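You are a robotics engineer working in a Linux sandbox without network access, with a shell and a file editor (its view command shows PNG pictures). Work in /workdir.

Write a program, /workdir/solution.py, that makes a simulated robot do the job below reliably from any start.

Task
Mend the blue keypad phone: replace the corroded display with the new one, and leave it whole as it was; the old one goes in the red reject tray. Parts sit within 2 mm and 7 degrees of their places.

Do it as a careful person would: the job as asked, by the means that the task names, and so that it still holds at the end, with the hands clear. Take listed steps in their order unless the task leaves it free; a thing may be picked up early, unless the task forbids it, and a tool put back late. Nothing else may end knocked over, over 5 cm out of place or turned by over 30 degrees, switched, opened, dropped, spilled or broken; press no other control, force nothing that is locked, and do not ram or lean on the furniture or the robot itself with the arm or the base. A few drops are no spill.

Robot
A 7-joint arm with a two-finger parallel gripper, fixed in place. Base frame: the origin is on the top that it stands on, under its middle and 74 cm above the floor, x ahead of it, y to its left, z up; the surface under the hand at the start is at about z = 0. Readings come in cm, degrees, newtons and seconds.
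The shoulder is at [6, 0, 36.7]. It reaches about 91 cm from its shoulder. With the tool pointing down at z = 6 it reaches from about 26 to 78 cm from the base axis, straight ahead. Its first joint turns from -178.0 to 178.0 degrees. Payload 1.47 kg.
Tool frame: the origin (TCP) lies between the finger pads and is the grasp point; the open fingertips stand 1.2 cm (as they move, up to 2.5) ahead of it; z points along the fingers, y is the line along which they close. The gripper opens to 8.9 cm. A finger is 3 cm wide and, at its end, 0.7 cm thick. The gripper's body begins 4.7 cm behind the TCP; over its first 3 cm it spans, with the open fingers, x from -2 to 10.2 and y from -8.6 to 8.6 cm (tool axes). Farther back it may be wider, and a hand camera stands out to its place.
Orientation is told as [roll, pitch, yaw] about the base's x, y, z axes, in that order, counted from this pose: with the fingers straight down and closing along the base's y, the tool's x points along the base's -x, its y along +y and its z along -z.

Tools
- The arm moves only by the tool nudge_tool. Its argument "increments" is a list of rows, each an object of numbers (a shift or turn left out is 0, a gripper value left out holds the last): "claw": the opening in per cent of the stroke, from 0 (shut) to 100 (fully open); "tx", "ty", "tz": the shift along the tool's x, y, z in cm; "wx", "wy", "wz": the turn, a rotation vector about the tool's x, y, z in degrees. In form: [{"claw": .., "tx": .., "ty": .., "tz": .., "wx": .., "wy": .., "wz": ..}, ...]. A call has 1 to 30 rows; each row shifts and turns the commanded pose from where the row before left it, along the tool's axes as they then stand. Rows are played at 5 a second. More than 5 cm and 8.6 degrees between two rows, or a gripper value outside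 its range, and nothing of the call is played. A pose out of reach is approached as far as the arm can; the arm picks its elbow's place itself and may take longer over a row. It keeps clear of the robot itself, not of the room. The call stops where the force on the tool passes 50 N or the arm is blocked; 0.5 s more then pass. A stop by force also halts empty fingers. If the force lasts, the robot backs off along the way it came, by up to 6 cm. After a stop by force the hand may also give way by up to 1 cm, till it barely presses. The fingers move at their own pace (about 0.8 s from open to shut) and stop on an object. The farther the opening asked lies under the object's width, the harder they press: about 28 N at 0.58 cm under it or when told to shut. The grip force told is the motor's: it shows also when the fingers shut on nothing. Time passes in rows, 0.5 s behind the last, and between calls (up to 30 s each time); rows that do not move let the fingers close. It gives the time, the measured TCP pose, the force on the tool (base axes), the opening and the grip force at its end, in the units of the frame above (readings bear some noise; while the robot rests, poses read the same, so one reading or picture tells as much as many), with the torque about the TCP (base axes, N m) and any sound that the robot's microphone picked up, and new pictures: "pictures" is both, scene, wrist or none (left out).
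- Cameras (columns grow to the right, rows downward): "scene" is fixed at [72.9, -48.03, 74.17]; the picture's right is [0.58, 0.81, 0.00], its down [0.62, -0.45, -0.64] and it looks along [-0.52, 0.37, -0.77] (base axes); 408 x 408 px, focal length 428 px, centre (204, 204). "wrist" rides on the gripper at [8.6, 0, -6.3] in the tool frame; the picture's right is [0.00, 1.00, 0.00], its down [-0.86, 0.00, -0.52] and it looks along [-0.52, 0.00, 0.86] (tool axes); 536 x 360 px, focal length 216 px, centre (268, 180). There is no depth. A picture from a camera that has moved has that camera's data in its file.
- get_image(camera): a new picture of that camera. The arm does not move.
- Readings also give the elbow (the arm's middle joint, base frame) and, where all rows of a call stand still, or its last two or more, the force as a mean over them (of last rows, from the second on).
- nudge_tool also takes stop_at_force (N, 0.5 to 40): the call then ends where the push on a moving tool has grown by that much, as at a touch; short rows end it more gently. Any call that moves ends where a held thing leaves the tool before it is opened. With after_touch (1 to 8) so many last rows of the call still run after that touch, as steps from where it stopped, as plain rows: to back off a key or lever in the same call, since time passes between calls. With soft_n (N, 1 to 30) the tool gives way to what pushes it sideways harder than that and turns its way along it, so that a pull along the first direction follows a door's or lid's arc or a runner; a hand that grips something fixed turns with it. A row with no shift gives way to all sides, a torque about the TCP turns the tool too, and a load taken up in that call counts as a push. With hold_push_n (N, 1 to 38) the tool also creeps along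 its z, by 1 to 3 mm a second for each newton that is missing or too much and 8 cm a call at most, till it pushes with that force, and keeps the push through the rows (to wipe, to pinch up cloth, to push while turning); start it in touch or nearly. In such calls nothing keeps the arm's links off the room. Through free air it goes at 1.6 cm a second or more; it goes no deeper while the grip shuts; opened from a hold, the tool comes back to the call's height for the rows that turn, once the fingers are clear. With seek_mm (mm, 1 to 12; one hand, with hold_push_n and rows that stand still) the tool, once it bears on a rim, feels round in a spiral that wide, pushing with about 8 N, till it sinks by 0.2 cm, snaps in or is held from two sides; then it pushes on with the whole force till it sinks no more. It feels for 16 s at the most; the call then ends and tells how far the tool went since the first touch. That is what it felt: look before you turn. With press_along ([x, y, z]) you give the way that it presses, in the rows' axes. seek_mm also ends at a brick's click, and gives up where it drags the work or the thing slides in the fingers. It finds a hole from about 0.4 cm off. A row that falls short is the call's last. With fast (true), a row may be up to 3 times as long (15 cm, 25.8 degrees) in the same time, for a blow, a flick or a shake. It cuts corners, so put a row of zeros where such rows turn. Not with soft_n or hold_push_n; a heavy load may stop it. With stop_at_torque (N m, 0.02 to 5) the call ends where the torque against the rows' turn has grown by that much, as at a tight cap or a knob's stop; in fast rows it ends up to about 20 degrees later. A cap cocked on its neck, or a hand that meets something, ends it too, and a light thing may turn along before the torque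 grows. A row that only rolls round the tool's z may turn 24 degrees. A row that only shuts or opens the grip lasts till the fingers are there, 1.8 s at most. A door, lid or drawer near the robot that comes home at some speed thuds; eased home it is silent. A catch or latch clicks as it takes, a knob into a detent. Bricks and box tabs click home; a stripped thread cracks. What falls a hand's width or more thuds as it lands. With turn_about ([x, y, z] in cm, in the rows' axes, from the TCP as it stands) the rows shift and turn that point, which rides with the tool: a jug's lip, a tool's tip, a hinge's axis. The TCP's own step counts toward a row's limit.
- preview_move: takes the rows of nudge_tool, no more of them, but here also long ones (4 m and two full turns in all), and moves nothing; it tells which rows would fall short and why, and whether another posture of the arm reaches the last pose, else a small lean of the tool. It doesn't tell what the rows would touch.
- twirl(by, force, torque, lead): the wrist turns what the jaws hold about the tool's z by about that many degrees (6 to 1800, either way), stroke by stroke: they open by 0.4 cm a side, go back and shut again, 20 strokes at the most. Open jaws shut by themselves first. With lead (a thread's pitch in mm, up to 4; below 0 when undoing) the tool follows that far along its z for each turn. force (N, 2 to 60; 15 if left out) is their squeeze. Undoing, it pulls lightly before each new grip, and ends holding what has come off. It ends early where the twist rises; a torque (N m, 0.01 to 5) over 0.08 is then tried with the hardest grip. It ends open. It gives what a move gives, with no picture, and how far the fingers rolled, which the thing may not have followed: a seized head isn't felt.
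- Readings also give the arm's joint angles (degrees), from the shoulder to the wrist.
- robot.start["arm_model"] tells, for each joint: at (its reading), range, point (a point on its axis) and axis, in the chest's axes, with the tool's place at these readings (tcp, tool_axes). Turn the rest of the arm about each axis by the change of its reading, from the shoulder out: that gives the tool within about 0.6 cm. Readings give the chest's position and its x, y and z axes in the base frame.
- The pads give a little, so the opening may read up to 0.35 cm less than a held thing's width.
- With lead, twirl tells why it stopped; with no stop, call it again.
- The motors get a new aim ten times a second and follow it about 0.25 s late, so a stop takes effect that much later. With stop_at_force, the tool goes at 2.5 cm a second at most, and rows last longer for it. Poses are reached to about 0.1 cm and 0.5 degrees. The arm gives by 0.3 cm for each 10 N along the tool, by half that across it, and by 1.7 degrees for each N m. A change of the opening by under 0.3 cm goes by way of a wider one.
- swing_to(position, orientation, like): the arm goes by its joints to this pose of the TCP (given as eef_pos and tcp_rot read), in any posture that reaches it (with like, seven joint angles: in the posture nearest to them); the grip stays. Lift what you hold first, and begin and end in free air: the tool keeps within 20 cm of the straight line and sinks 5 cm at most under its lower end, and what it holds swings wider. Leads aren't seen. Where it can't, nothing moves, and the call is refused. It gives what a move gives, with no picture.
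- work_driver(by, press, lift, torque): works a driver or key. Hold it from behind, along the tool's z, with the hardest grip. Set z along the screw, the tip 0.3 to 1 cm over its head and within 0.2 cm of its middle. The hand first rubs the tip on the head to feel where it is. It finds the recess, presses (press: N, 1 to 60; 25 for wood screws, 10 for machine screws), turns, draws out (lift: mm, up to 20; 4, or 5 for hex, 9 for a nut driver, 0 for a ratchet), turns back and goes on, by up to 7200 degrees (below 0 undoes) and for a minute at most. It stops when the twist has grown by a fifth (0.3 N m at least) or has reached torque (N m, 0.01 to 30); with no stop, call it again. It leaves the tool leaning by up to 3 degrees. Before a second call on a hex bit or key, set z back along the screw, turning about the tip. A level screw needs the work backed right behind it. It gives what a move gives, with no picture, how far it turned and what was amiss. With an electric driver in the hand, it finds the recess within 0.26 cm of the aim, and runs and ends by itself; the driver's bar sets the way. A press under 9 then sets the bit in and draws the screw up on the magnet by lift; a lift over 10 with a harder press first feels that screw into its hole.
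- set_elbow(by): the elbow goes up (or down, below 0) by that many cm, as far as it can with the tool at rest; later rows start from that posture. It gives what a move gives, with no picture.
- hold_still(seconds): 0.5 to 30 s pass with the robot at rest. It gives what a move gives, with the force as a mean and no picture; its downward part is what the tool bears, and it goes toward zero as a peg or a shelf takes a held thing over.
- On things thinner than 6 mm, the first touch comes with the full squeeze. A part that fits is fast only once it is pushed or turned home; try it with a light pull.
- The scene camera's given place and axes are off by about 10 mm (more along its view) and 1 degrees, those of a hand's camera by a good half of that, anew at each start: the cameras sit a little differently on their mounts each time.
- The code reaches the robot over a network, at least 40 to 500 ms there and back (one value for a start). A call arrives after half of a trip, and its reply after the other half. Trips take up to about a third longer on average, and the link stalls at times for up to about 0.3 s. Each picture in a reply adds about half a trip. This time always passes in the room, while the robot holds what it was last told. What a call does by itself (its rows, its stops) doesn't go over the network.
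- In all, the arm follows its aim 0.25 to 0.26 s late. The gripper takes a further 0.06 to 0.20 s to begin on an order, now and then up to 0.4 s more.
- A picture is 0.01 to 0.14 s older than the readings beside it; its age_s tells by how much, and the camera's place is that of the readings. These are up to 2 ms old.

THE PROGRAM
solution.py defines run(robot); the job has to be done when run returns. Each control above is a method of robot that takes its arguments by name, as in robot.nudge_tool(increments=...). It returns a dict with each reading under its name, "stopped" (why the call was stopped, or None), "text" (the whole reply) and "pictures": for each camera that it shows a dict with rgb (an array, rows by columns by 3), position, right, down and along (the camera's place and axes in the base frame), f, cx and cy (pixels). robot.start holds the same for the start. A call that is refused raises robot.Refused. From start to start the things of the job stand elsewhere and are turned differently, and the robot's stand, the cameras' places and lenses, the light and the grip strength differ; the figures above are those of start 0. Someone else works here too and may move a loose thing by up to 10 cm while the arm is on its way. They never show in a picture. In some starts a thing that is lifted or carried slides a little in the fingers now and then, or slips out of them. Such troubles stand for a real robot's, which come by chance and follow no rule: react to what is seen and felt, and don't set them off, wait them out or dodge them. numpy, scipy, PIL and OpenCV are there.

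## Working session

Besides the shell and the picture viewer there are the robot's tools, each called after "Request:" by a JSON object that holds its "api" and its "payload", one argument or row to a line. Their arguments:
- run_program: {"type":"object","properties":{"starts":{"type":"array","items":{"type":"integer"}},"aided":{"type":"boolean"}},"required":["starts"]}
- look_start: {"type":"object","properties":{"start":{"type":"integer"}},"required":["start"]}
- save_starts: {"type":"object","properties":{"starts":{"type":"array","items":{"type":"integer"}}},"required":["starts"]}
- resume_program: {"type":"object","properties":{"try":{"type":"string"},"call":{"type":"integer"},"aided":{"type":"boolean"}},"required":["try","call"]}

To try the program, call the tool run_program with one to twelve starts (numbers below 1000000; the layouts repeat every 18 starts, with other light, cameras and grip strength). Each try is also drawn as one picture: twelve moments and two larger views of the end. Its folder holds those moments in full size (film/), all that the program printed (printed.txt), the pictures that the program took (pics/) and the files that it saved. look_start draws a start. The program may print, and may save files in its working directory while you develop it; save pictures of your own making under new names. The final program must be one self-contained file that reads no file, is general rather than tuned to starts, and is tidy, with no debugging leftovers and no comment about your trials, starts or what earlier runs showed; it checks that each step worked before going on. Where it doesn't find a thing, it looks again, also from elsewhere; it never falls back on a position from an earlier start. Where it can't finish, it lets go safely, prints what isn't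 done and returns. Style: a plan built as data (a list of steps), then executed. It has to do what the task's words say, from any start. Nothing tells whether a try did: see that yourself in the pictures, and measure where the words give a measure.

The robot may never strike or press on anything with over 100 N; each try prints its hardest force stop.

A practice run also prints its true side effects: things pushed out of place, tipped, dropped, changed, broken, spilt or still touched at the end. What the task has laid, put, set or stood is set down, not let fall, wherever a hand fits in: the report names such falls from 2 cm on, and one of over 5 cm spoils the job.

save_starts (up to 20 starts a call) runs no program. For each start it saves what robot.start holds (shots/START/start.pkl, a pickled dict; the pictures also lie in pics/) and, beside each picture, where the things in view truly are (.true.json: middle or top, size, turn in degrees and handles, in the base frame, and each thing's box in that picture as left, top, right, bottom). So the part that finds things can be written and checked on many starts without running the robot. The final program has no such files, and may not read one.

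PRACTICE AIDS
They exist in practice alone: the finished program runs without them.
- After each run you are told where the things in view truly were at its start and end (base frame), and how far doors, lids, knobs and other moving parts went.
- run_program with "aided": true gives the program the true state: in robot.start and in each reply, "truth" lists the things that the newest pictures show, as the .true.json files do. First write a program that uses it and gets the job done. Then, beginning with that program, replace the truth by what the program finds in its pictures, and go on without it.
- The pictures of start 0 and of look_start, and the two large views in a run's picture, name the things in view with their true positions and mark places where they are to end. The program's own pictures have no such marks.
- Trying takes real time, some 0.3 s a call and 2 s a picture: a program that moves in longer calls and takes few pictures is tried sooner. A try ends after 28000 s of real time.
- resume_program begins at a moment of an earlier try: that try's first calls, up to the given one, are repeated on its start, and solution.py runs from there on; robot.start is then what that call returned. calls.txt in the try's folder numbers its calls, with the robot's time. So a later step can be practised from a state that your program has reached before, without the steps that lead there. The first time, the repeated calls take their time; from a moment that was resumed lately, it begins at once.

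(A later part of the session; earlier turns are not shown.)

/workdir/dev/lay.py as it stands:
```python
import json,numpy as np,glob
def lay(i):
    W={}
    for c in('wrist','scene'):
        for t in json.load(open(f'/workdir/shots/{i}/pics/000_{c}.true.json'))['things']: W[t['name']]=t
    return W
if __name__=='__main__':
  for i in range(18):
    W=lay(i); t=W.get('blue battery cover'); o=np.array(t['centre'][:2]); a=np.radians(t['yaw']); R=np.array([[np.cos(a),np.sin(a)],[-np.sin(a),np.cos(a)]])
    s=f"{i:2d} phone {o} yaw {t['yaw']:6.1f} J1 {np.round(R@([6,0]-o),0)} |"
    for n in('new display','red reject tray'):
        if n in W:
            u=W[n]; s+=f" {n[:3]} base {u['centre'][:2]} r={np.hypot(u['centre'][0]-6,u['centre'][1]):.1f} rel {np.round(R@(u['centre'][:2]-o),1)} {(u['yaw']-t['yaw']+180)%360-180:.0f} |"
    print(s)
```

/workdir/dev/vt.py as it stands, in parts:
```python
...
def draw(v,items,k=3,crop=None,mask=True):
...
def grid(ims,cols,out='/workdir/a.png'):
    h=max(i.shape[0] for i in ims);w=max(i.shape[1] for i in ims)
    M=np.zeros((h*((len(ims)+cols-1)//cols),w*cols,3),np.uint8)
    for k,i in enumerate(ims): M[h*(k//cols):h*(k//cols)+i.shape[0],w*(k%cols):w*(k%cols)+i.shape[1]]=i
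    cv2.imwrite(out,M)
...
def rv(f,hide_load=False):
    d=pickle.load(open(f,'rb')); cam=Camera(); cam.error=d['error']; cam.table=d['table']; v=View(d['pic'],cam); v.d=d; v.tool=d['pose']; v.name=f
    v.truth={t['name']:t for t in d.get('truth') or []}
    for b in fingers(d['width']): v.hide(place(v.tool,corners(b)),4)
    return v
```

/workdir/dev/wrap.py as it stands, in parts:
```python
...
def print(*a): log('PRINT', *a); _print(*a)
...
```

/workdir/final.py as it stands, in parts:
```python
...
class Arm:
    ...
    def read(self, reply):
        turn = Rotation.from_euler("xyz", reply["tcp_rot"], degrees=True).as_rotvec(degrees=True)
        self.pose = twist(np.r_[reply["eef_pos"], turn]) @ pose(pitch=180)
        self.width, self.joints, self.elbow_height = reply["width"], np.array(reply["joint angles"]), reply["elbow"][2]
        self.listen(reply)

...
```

View /workdir/a.png

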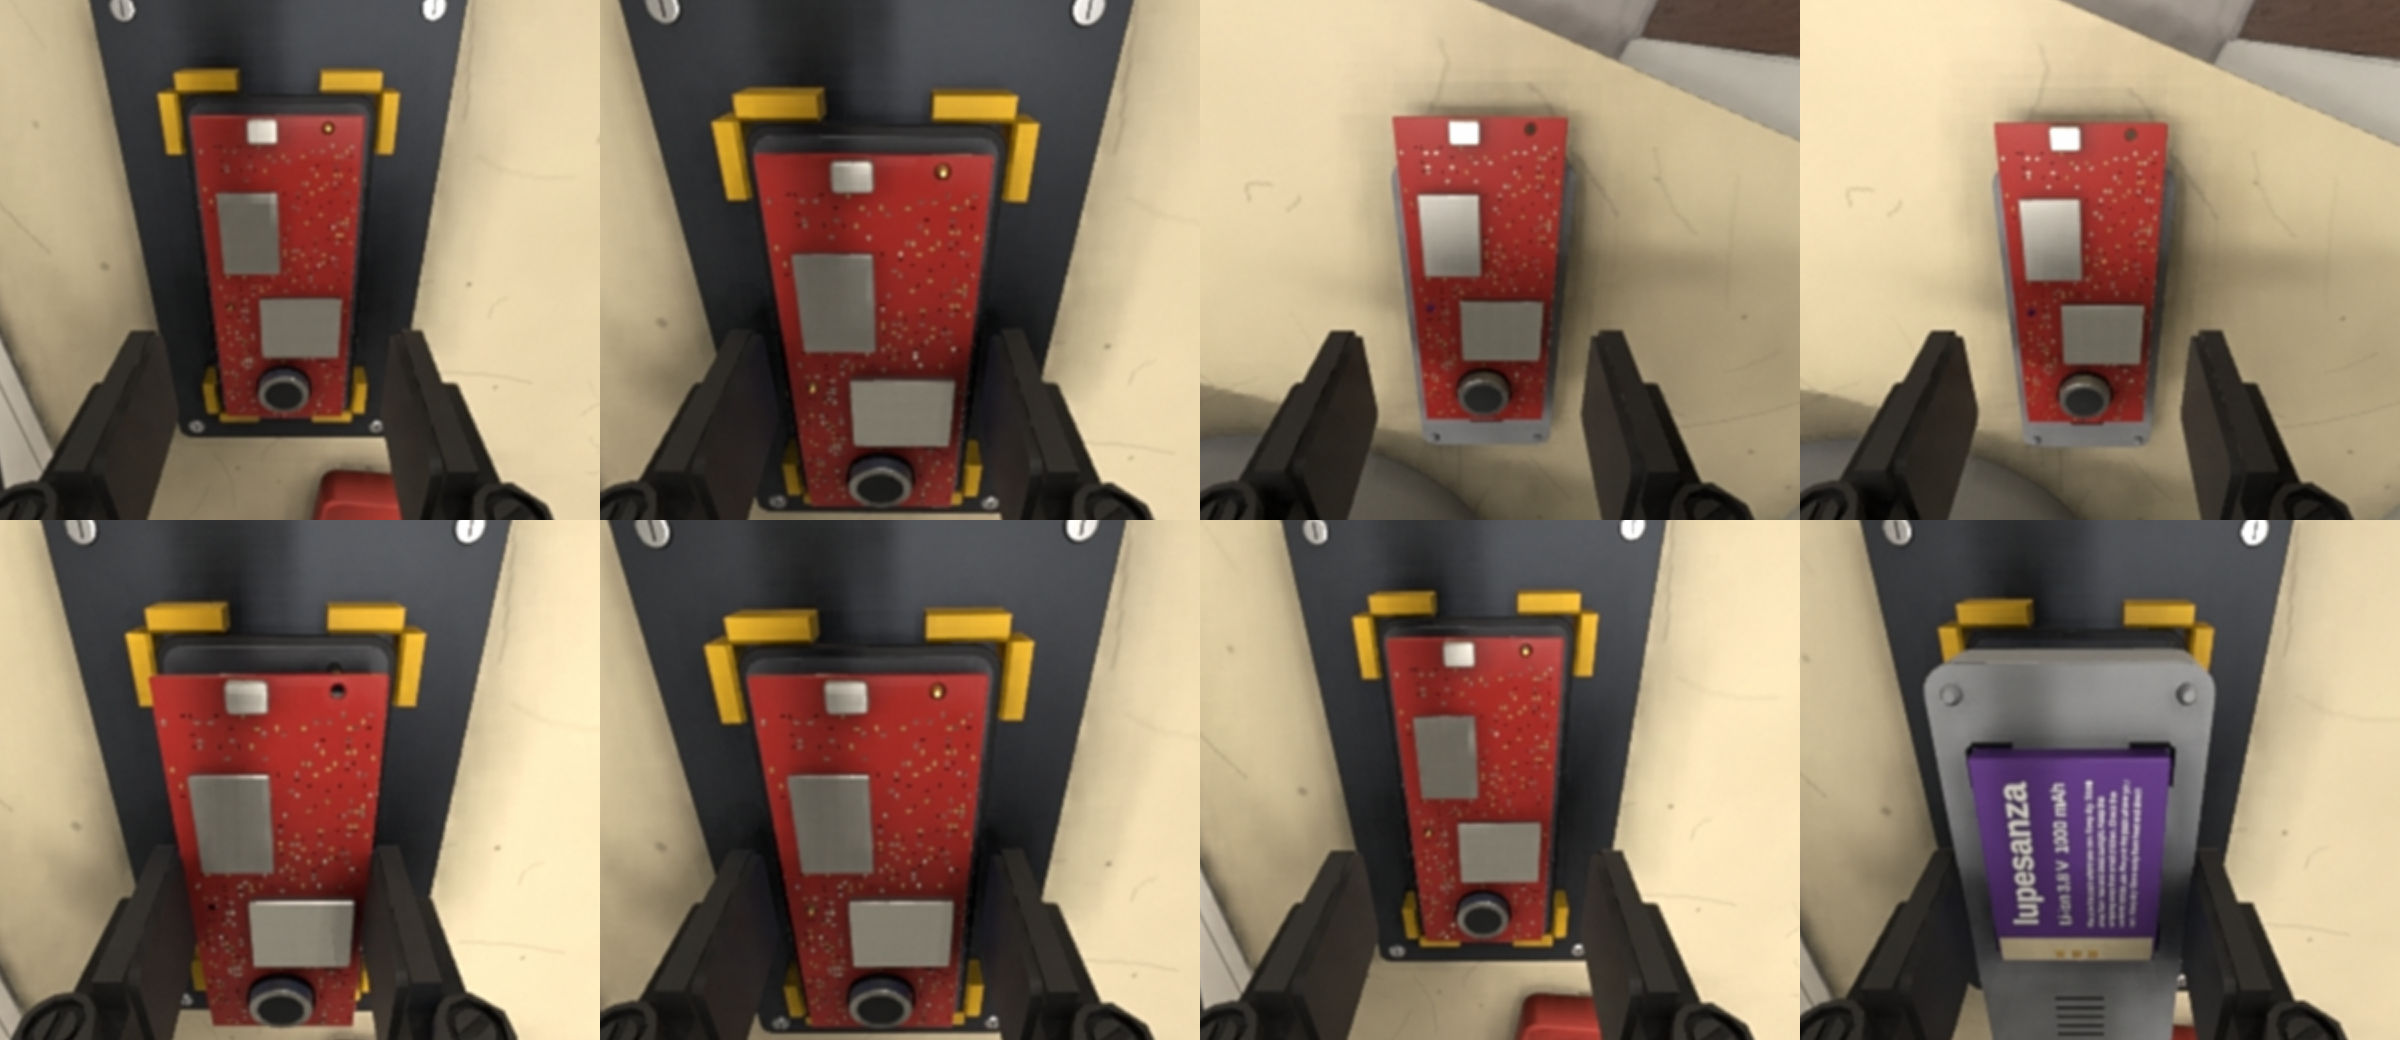

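```bash
cd /workdir/dev && cat > /tmp/v.py <<'E'
exec(open('/workdir/dev/vt.py').read())
R='/workdir/runs/061_start162/'
ims=[]
for n in ('064','068','079','233','243','250','269','277','279','297','305','438','446','448','589'):
    v=rv(R+n+'.pkl'); 
    print(n,[(k[:12],t['centre'],t['foot_top_z'],t['tilt'],t['yaw']) for k,t in v.truth.items() if any(s in k for s in('speak','keypad','housing','board','fascia'))])
    if n in('064','068','233','243','269','277','279','446'): ims.append(draw(v,[],k=2,crop=(120,40,420,300),mask=False))
grid(ims,4)
E
python /tmp/v.py; tail -30 ../runs/061_start162/printed.txt; sed -n 240,250p ../runs/061_start162/calls.txt | cut -c1-400
```

```text
064 [('purple keypa', [36.8, -10.0, 3.6], [3.3, 3.9], 0, 0.0), ('grey inner h', [35.0, -10.0, 2.7], [1.9, 3.6], 0, 0.0), ('small parts ', [54.2, -9.5, 0.7], [0.0, 1.3], 0, 17.0)]
068 [('purple keypa', [36.8, -10.0, 3.6], [3.3, 3.9], 0, 0.0), ('phone fascia', [35.0, -10.0, 2.2], [1.6, 2.8], 0, 0.0), ('grey inner h', [35.0, -10.0, 2.7], [1.9, 3.6], 0, 0.0), ('small parts ', [54.2, -9.5, 0.7], [0.0, 1.3], 0, 17.0)]
079 [('purple keypa', [-3.2, -22.4, 1.7], [1.5, 2.0], 0, -70.0), ('grey inner h', [-3.8, -20.7, 0.9], [0.0, 1.7], 0, -70.0)]
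233 [('purple keypa', [-3.2, -22.4, 1.7], [1.5, 2.0], 0, -70.0), ('grey inner h', [-3.8, -20.7, 0.9], [0.0, 1.7], 0, -70.0)]
243 [('purple keypa', [36.8, -10.0, 5.2], [4.8, 5.6], 2, 1.0), ('phone fascia', [35.0, -10.0, 2.2], [1.6, 2.8], 0, 0.0), ('grey inner h', [34.9, -10.0, 4.4], [3.3, 5.5], 2, 0.0), ('small parts ', [54.2, -9.5, 0.7], [0.0, 1.3], 0, 17.0)]
250 [('purple keypa', [36.6, -9.9, 5.0], [4.6, 5.3], 2, 1.0), ('phone fascia', [35.0, -10.0, 2.2], [1.6, 2.8], 0, 0.0), ('grey inner h', [34.8, -9.9, 4.2], [3.1, 5.2], 2, 1.0), ('small parts ', [54.2, -9.5, 0.7], [0.0, 1.3], 0, 17.0)]
269 [('purple keypa', [36.5, -9.9, 5.0], [4.6, 5.4], 2, 1.0), ('phone fascia', [35.0, -10.0, 2.2], [1.6, 2.8], 0, 0.0), ('grey inner h', [34.7, -9.9, 4.2], [3.1, 5.3], 2, 1.0), ('small parts ', [54.2, -9.5, 0.7], [0.0, 1.3], 0, 17.0)]
277 [('purple keypa', [36.8, -10.0, 3.7], [3.4, 4.0], 0, 0.0), ('phone fascia', [35.0, -10.0, 2.2], [1.6, 2.8], 0, 0.0), ('grey inner h', [35.0, -10.0, 2.8], [2.0, 3.7], 0, 0.0), ('small parts ', [54.2, -9.5, 0.7], [0.0, 1.3], 0, 17.0)]
279 [('purple keypa', [36.8, -10.0, 3.7], [3.4, 4.0], 0, 0.0), ('grey inner h', [35.0, -10.0, 2.8], [2.0, 3.7], 0, 0.0), ('small parts ', [54.2, -9.5, 0.7], [0.0, 1.3], 0, 17.0)]
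297 [('purple keypa', [36.8, -10.1, 5.5], [5.2, 5.8], 1, 0.0), ('phone fascia', [35.0, -10.0, 2.2], [1.6, 2.8], 0, 0.0), ('grey inner h', [35.0, -10.1, 4.7], [3.7, 5.6], 1, 0.0), ('small parts ', [54.2, -9.5, 0.7], [0.0, 1.3], 0, 17.0)]
305 [('purple keypa', [36.8, -10.0, 3.7], [3.4, 4.0], 0, 0.0), ('phone fascia', [35.0, -10.0, 2.2], [1.6, 2.8], 0, 0.0), ('grey inner h', [35.0, -10.0, 2.8], [2.0, 3.7], 0, 0.0), ('small parts ', [54.2, -9.5, 0.7], [0.0, 1.3], 0, 17.0)]
438 [('purple keypa', [36.8, -10.0, 5.5], [5.3, 5.8], 0, 0.0), ('phone fascia', [35.0, -10.0, 2.2], [1.6, 2.8], 0, 0.0), ('grey inner h', [34.9, -10.0, 4.7], [3.8, 5.5], 0, 0.0), ('small parts ', [54.2, -9.5, 0.7], [0.0, 1.3], 0, 17.0)]
446 [('purple keypa', [36.8, -10.0, 3.7], [3.4, 4.0], 0, 0.0), ('phone fascia', [35.0, -10.0, 2.2], [1.6, 2.8], 0, 0.0), ('grey inner h', [35.0, -10.0, 2.8], [2.0, 3.7], 0, 0.0), ('small parts ', [54.2, -9.5, 0.7], [0.0, 1.3], 0, 17.0)]
448 [('purple keypa', [36.8, -10.0, 3.7], [3.4, 4.0], 0, 0.0), ('phone fascia', [35.0, -10.0, 2.2], [1.6, 2.8], 0, 0.0), ('grey inner h', [35.0, -10.0, 2.8], [2.0, 3.7], 0, 0.0), ('small parts ', [54.2, -9.5, 0.7], [0.0, 1.3], 0, 17.0)]
589 [('purple keypa', [36.8, -10.0, 3.7], [3.4, 4.0], 0, 0.0), ('grey inner h', [35.0, -10.0, 2.8], [2.0, 3.7], 0, 0.0), ('small parts ', [54.2, -9.5, 0.7], [0.0, 1.3], 0, 17.0)]
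Done: find the phone.
Done: measure the phone and the room around it.
Done: find the new display.
Done: find the reject tray.
Done: take off the battery cover.
Done: take out the inner housing with the battery.
Done: lift out the circuit board.
Done: put the corroded display in the reject tray.
Trying again: the part slipped out of the fingers.
Done: seat the new display.
Done: put the circuit board back on its pins.
Trying again: the inner housing does not lie in its seat.
Trying again: the inner housing does not lie in its seat.
Trying again: the inner housing does not lie in its seat.
Trying again: the inner housing does not lie in its seat.
Trying again: the inner housing does not lie in its seat.
Trying again: the inner housing does not lie in its seat.
Trying again: the inner housing does not lie in its seat.
Trying again: the inner housing does not lie in its seat.
Trying again: the inner housing does not lie in its seat.
Trying again: the inner housing does not lie in its seat.
Trying again: the inner housing does not lie in its seat.
Stopped: the inner housing does not lie in its seat.
Not done: snap the inner housing back; snap the battery cover back; move the hand clear.
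240 319.5 s nudge_tool
241 321.8 s nudge_tool
242 322.6 s nudge_tool
243 322.7 s preview_move
244 324.7 s nudge_tool
245 326.6 s nudge_tool
246 328.7 s nudge_tool
247 328.8 s get_image
248 330.2 s nudge_tool
249 331.3 s nudge_tool
250 332.7 s nudge_tool
```

View /workdir/a.png

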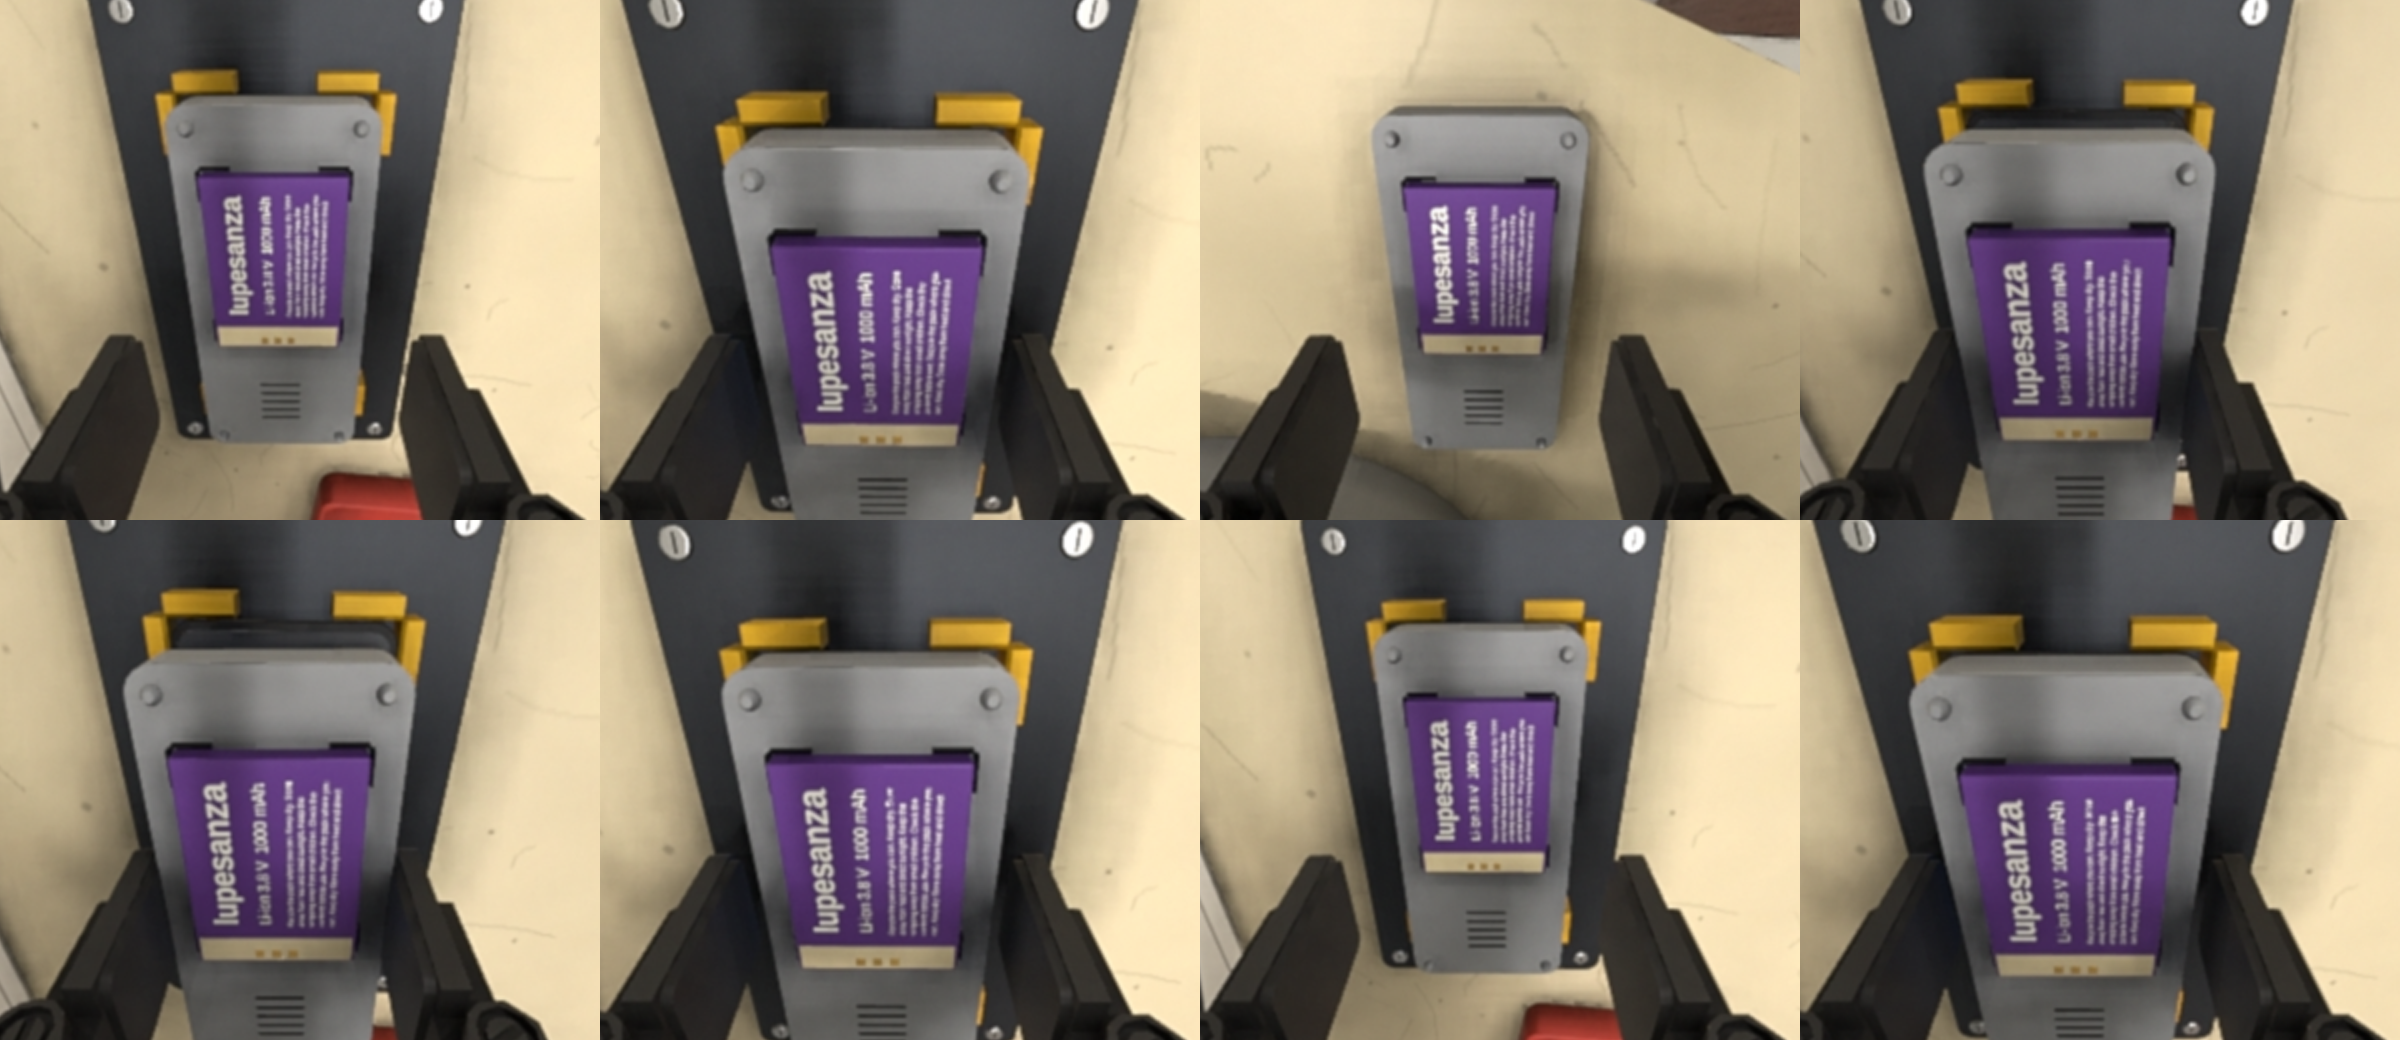

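```bash
cd /workdir && cat src/p3.py | sed -n 120,298p; cat dev/build.sh; grep -n "43[3-9]\.[0-9] s\|44[0-6]\.[0-9] s" runs/061_start162/calls.txt
```

```text
    low = np.minimum(first, last) - [20, 6, 0, 12, 12, 120]
    high = np.maximum(first, last) + [20, 8, rise, 12, 12, 120]
    trees, stride = ([[first]], [[last]]), [10, 2, 1 + rise / 4, 8, 8, 30]

    def grow(tree, aim):
        branch = tree[np.argmin(effort(np.array([branch[-1] for branch in tree]), aim))]
        stations = steps(branch[-1], aim)
        count = np.argmin([*is_free(stations), False])
        if count:
            tree.append([*branch, stations[count - 1]])
        return count > 0, count == len(stations)

    for turn in range(500):
        own, other = trees if turn % 2 else trees[::-1]
        scatter = RANDOM.normal(size=(12, 6)) * stride * RANDOM.choice((1, 1, 5))
        aims = np.clip(own[RANDOM.integers(len(own))][-1] + scatter, low, high)
        if grow(own, aims[np.argmax(is_free(aims))])[0] and grow(other, own[-1][-1])[1]:
            route, rest = [first], trees[0][-1][1:] + trees[1][-1][-2::-1]
            while rest:
                skip = max(i for i, stop in enumerate(rest) if i == 0 or is_free(steps(route[-1], stop)).all())
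                route, rest = route + [rest[skip]], rest[skip + 1:]
            return route
    return None


def line(start, goal, step):
    """Evenly spaced poses on the straight line from start to goal."""
    change = offset(start, goal)
    count = int(max(np.linalg.norm(change[:3]) / step, np.linalg.norm(change[3:]) / 4)) + 1
    return start @ twist(np.outer(np.arange(1, count + 1) / count, change))


def thinned(start, frames, step, turn):
    """As few of the frames as keep every step and turn within these limits."""
    kept = [start]
    for frame, following in zip(frames, frames[1:]):
        change = offset(kept[-1], following)
        if np.linalg.norm(change[:3]) > step or np.linalg.norm(change[3:]) > turn:
            kept.append(frame)
    return kept[1:] + [frames[-1]]


# ---------------------------------------------------------------- the robot

class Arm:
    """The robot's controls in terms of poses, with its latest readings."""

    def __init__(self, robot):
        self.robot = robot
        self.wrist, self.scene = Camera(), Camera()
        self.latches = 0
        self.read(robot.start)

    def listen(self, reply):
        """Keep count of the latches: one that takes snaps, one that lets go pops."""
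        self.latches += sum(row.count("snap") - row.count("pop")
                            for row in reply["text"].splitlines() if row.startswith("heard"))
        return reply

    def read(self, reply):
        turn = Rotation.from_euler("xyz", reply["tcp_rot"], degrees=True).as_rotvec(degrees=True)
        self.pose = twist(np.r_[reply["eef_pos"], turn]) @ pose(pitch=180)
        self.width, self.joints, self.elbow_height = reply["width"], np.array(reply["joint angles"]), reply["elbow"][2]
        self.listen(reply)

    def rows(self, frames):
        return [dict(zip(("tx", "ty", "tz", "wx", "wy", "wz"), map(float, offset(before, after))))
                for before, after in zip([self.pose, *frames], frames)]

    def play(self, rows, **options):
        """Play rows; tells whether they were stopped."""
        for first in range(0, len(rows), 30):
            reply = self.robot.nudge_tool(increments=rows[first:first + 30], **options)
            self.read(reply)
            if reply["stopped"]:
                if "left the tool" in reply["stopped"]:
                    raise Slip("the part slipped out of the fingers")
                return True
        return False

    def follow(self, frames):
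        if self.play(self.rows(frames)) or distance(self.pose, frames[-1]) > 0.8:
            raise Trouble("the hand did not get where it was sent")

    def move(self, goal, step=1.0):
        self.follow(line(self.pose, goal, step))

    def drive(self, way, step):
        """Follow the legs of a route, with a short rest at each corner so that it is not cut, and the elbow high."""
        frames = [self.pose]
        for leg in way:
            frames += thinned(frames[-1], leg, step, 7.7) + [leg[-1]]
        for first in range(1, len(frames) - 1, 7):
            self.follow(frames[first:-1][:7])
            if self.elbow_height < 52:
                self.lift_elbow()

    def can_drive(self, way):
        for coarseness in (1, 1.5, 2.5, 4):
            frames = [self.pose]
            for leg in way:
                frames += thinned(frames[-1], leg, 4 * coarseness, 15 * coarseness)
            if len(frames) <= 30:
                return "would fall short" not in self.listen(self.robot.preview_move(increments=self.rows(frames)))
        return False

    def feel(self, goal, direction, beyond, force=2.5):
        """Go to a pose and a little beyond, slowly at the end, until a touch; tells whether one came."""
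        near, far = (pose(*(length * np.asarray(direction))) @ goal for length in (-0.5, beyond))
        if (near[:3, 3] - self.pose[:3, 3]) @ direction > 0:
            frames = [*line(self.pose, near, 0.45), *line(near, far, 0.1)]
        else:
            frames = line(self.pose, far, 0.1)
        return self.play(self.rows(frames), stop_at_force=force)

    def reach_in(self, goal):
        """Go along the tool's axis to just the depth of a goal; tells whether a touch came first."""
        touched = self.feel(goal, goal[:3, 2], -0.1)
        for _ in range(4):
            gap = -float(offset(goal, self.pose)[2])
            if touched or not 0.03 < abs(gap) < 0.5:
                break
            touched = self.play([{"tz": gap / 2}] * 2, stop_at_force=2.5)
        return touched

    def shift(self, vector):
        """The row for a shift that is given in the base frame."""
        return dict(zip(("tx", "ty", "tz"), map(float, vector @ self.pose[:3, :3])))

    def sink(self, depth, force=2.5):
        """Go straight down in steps so small that the hand keeps its line; tells whether it touched."""
        return self.play([self.shift(0.1 * SINK)] * round(depth / 0.1), stop_at_force=force)

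    def line_up(self, goal, held):
        """Dip to a goal for the held part from just above, until the part is right on it."""
        self.move(raised(goal @ inverse(held), 0.3))
        touched = self.sink(0.3)
        for _ in range(6):
            miss = goal[:3, 3] - (self.pose @ held)[:3, 3]
            if touched or np.hypot(*miss[:2]) < 0.035:
                return
            touched = self.play([self.shift(miss * [0.6, 0.6, 1] - 0.3 * SINK)] + [self.shift(0.1 * SINK)] * 3,
                                stop_at_force=2.5)

    def is_wound(self):
        """Whether elbow or wrist have wandered far out of the arm's upright plane."""
        return np.abs(self.joints[[2, 4]]).max() > 40

    def lift_elbow(self):
        """Bring them nearer to it, with the tool at rest."""
        if self.is_wound():
            self.read(self.robot.set_elbow(by=15))

    def straighten(self, goal):
        """Swing them back into it, with the tool ending at a goal; tells whether the arm could."""
        bearing, *_, turn = polar(goal)
        angles = Rotation.from_matrix((goal @ pose(pitch=180))[:3, :3]).as_euler("xyz", degrees=True)
        with contextlib.suppress(self.robot.Refused):
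            self.read(self.robot.swing_to(position=goal[:3, 3].tolist(), orientation=angles.tolist(),
                                          like=[float(bearing), 0, 0, 160, 0, 20, -float(turn)]))
        return distance(self.pose, goal) < 1 and not self.is_wound()

    def set_opening(self, width, push=0.0):
        """Open or shut the fingers, after a push of that length along them."""
        self.play([{"tz": push}] * (push > 0) + [{"claw": float(np.clip(100 * width / STROKE, 0, 100))}] * 2)

    def picture(self, name, leeway=0.0):
        reply = self.listen(self.robot.get_image(camera=name))
        return View(reply["pictures"][name], getattr(self, name), leeway)

    def mask(self, view):
        """Leave the fingers and the robot's own platform out of a view of the wrist camera."""
        view.hide(corners(PLATFORM + [-0.8, 0.8]), 2)
        for extent in fingers(self.width):
            view.hide(place(self.pose, corners(extent)), 4)
        return view

    def look(self, leeway=0.0):
        return self.mask(self.picture("wrist", leeway))
#!/bin/bash
cd /workdir; cat src/p[1-5].py > final.py
if [ "$1" = final ]; then cp final.py solution.py; else cat final.py dev/wrap.py "$@" > solution.py; fi
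python -c "import ast;ast.parse(open('solution.py').read())" && wc -l final.py
python dev/lint.py
323:323 434.1 s nudge_tool
324:324 434.8 s nudge_tool
325:325 436.6 s nudge_tool
326:326 436.7 s preview_move
327:327 436.8 s preview_move
328:328 437.7 s nudge_tool
329:329 438.5 s nudge_tool
330:330 438.6 s get_image
331:331 440.1 s nudge_tool
332:332 442.5 s nudge_tool
333:333 443.5 s nudge_tool
334:334 445.7 s nudge_tool
```

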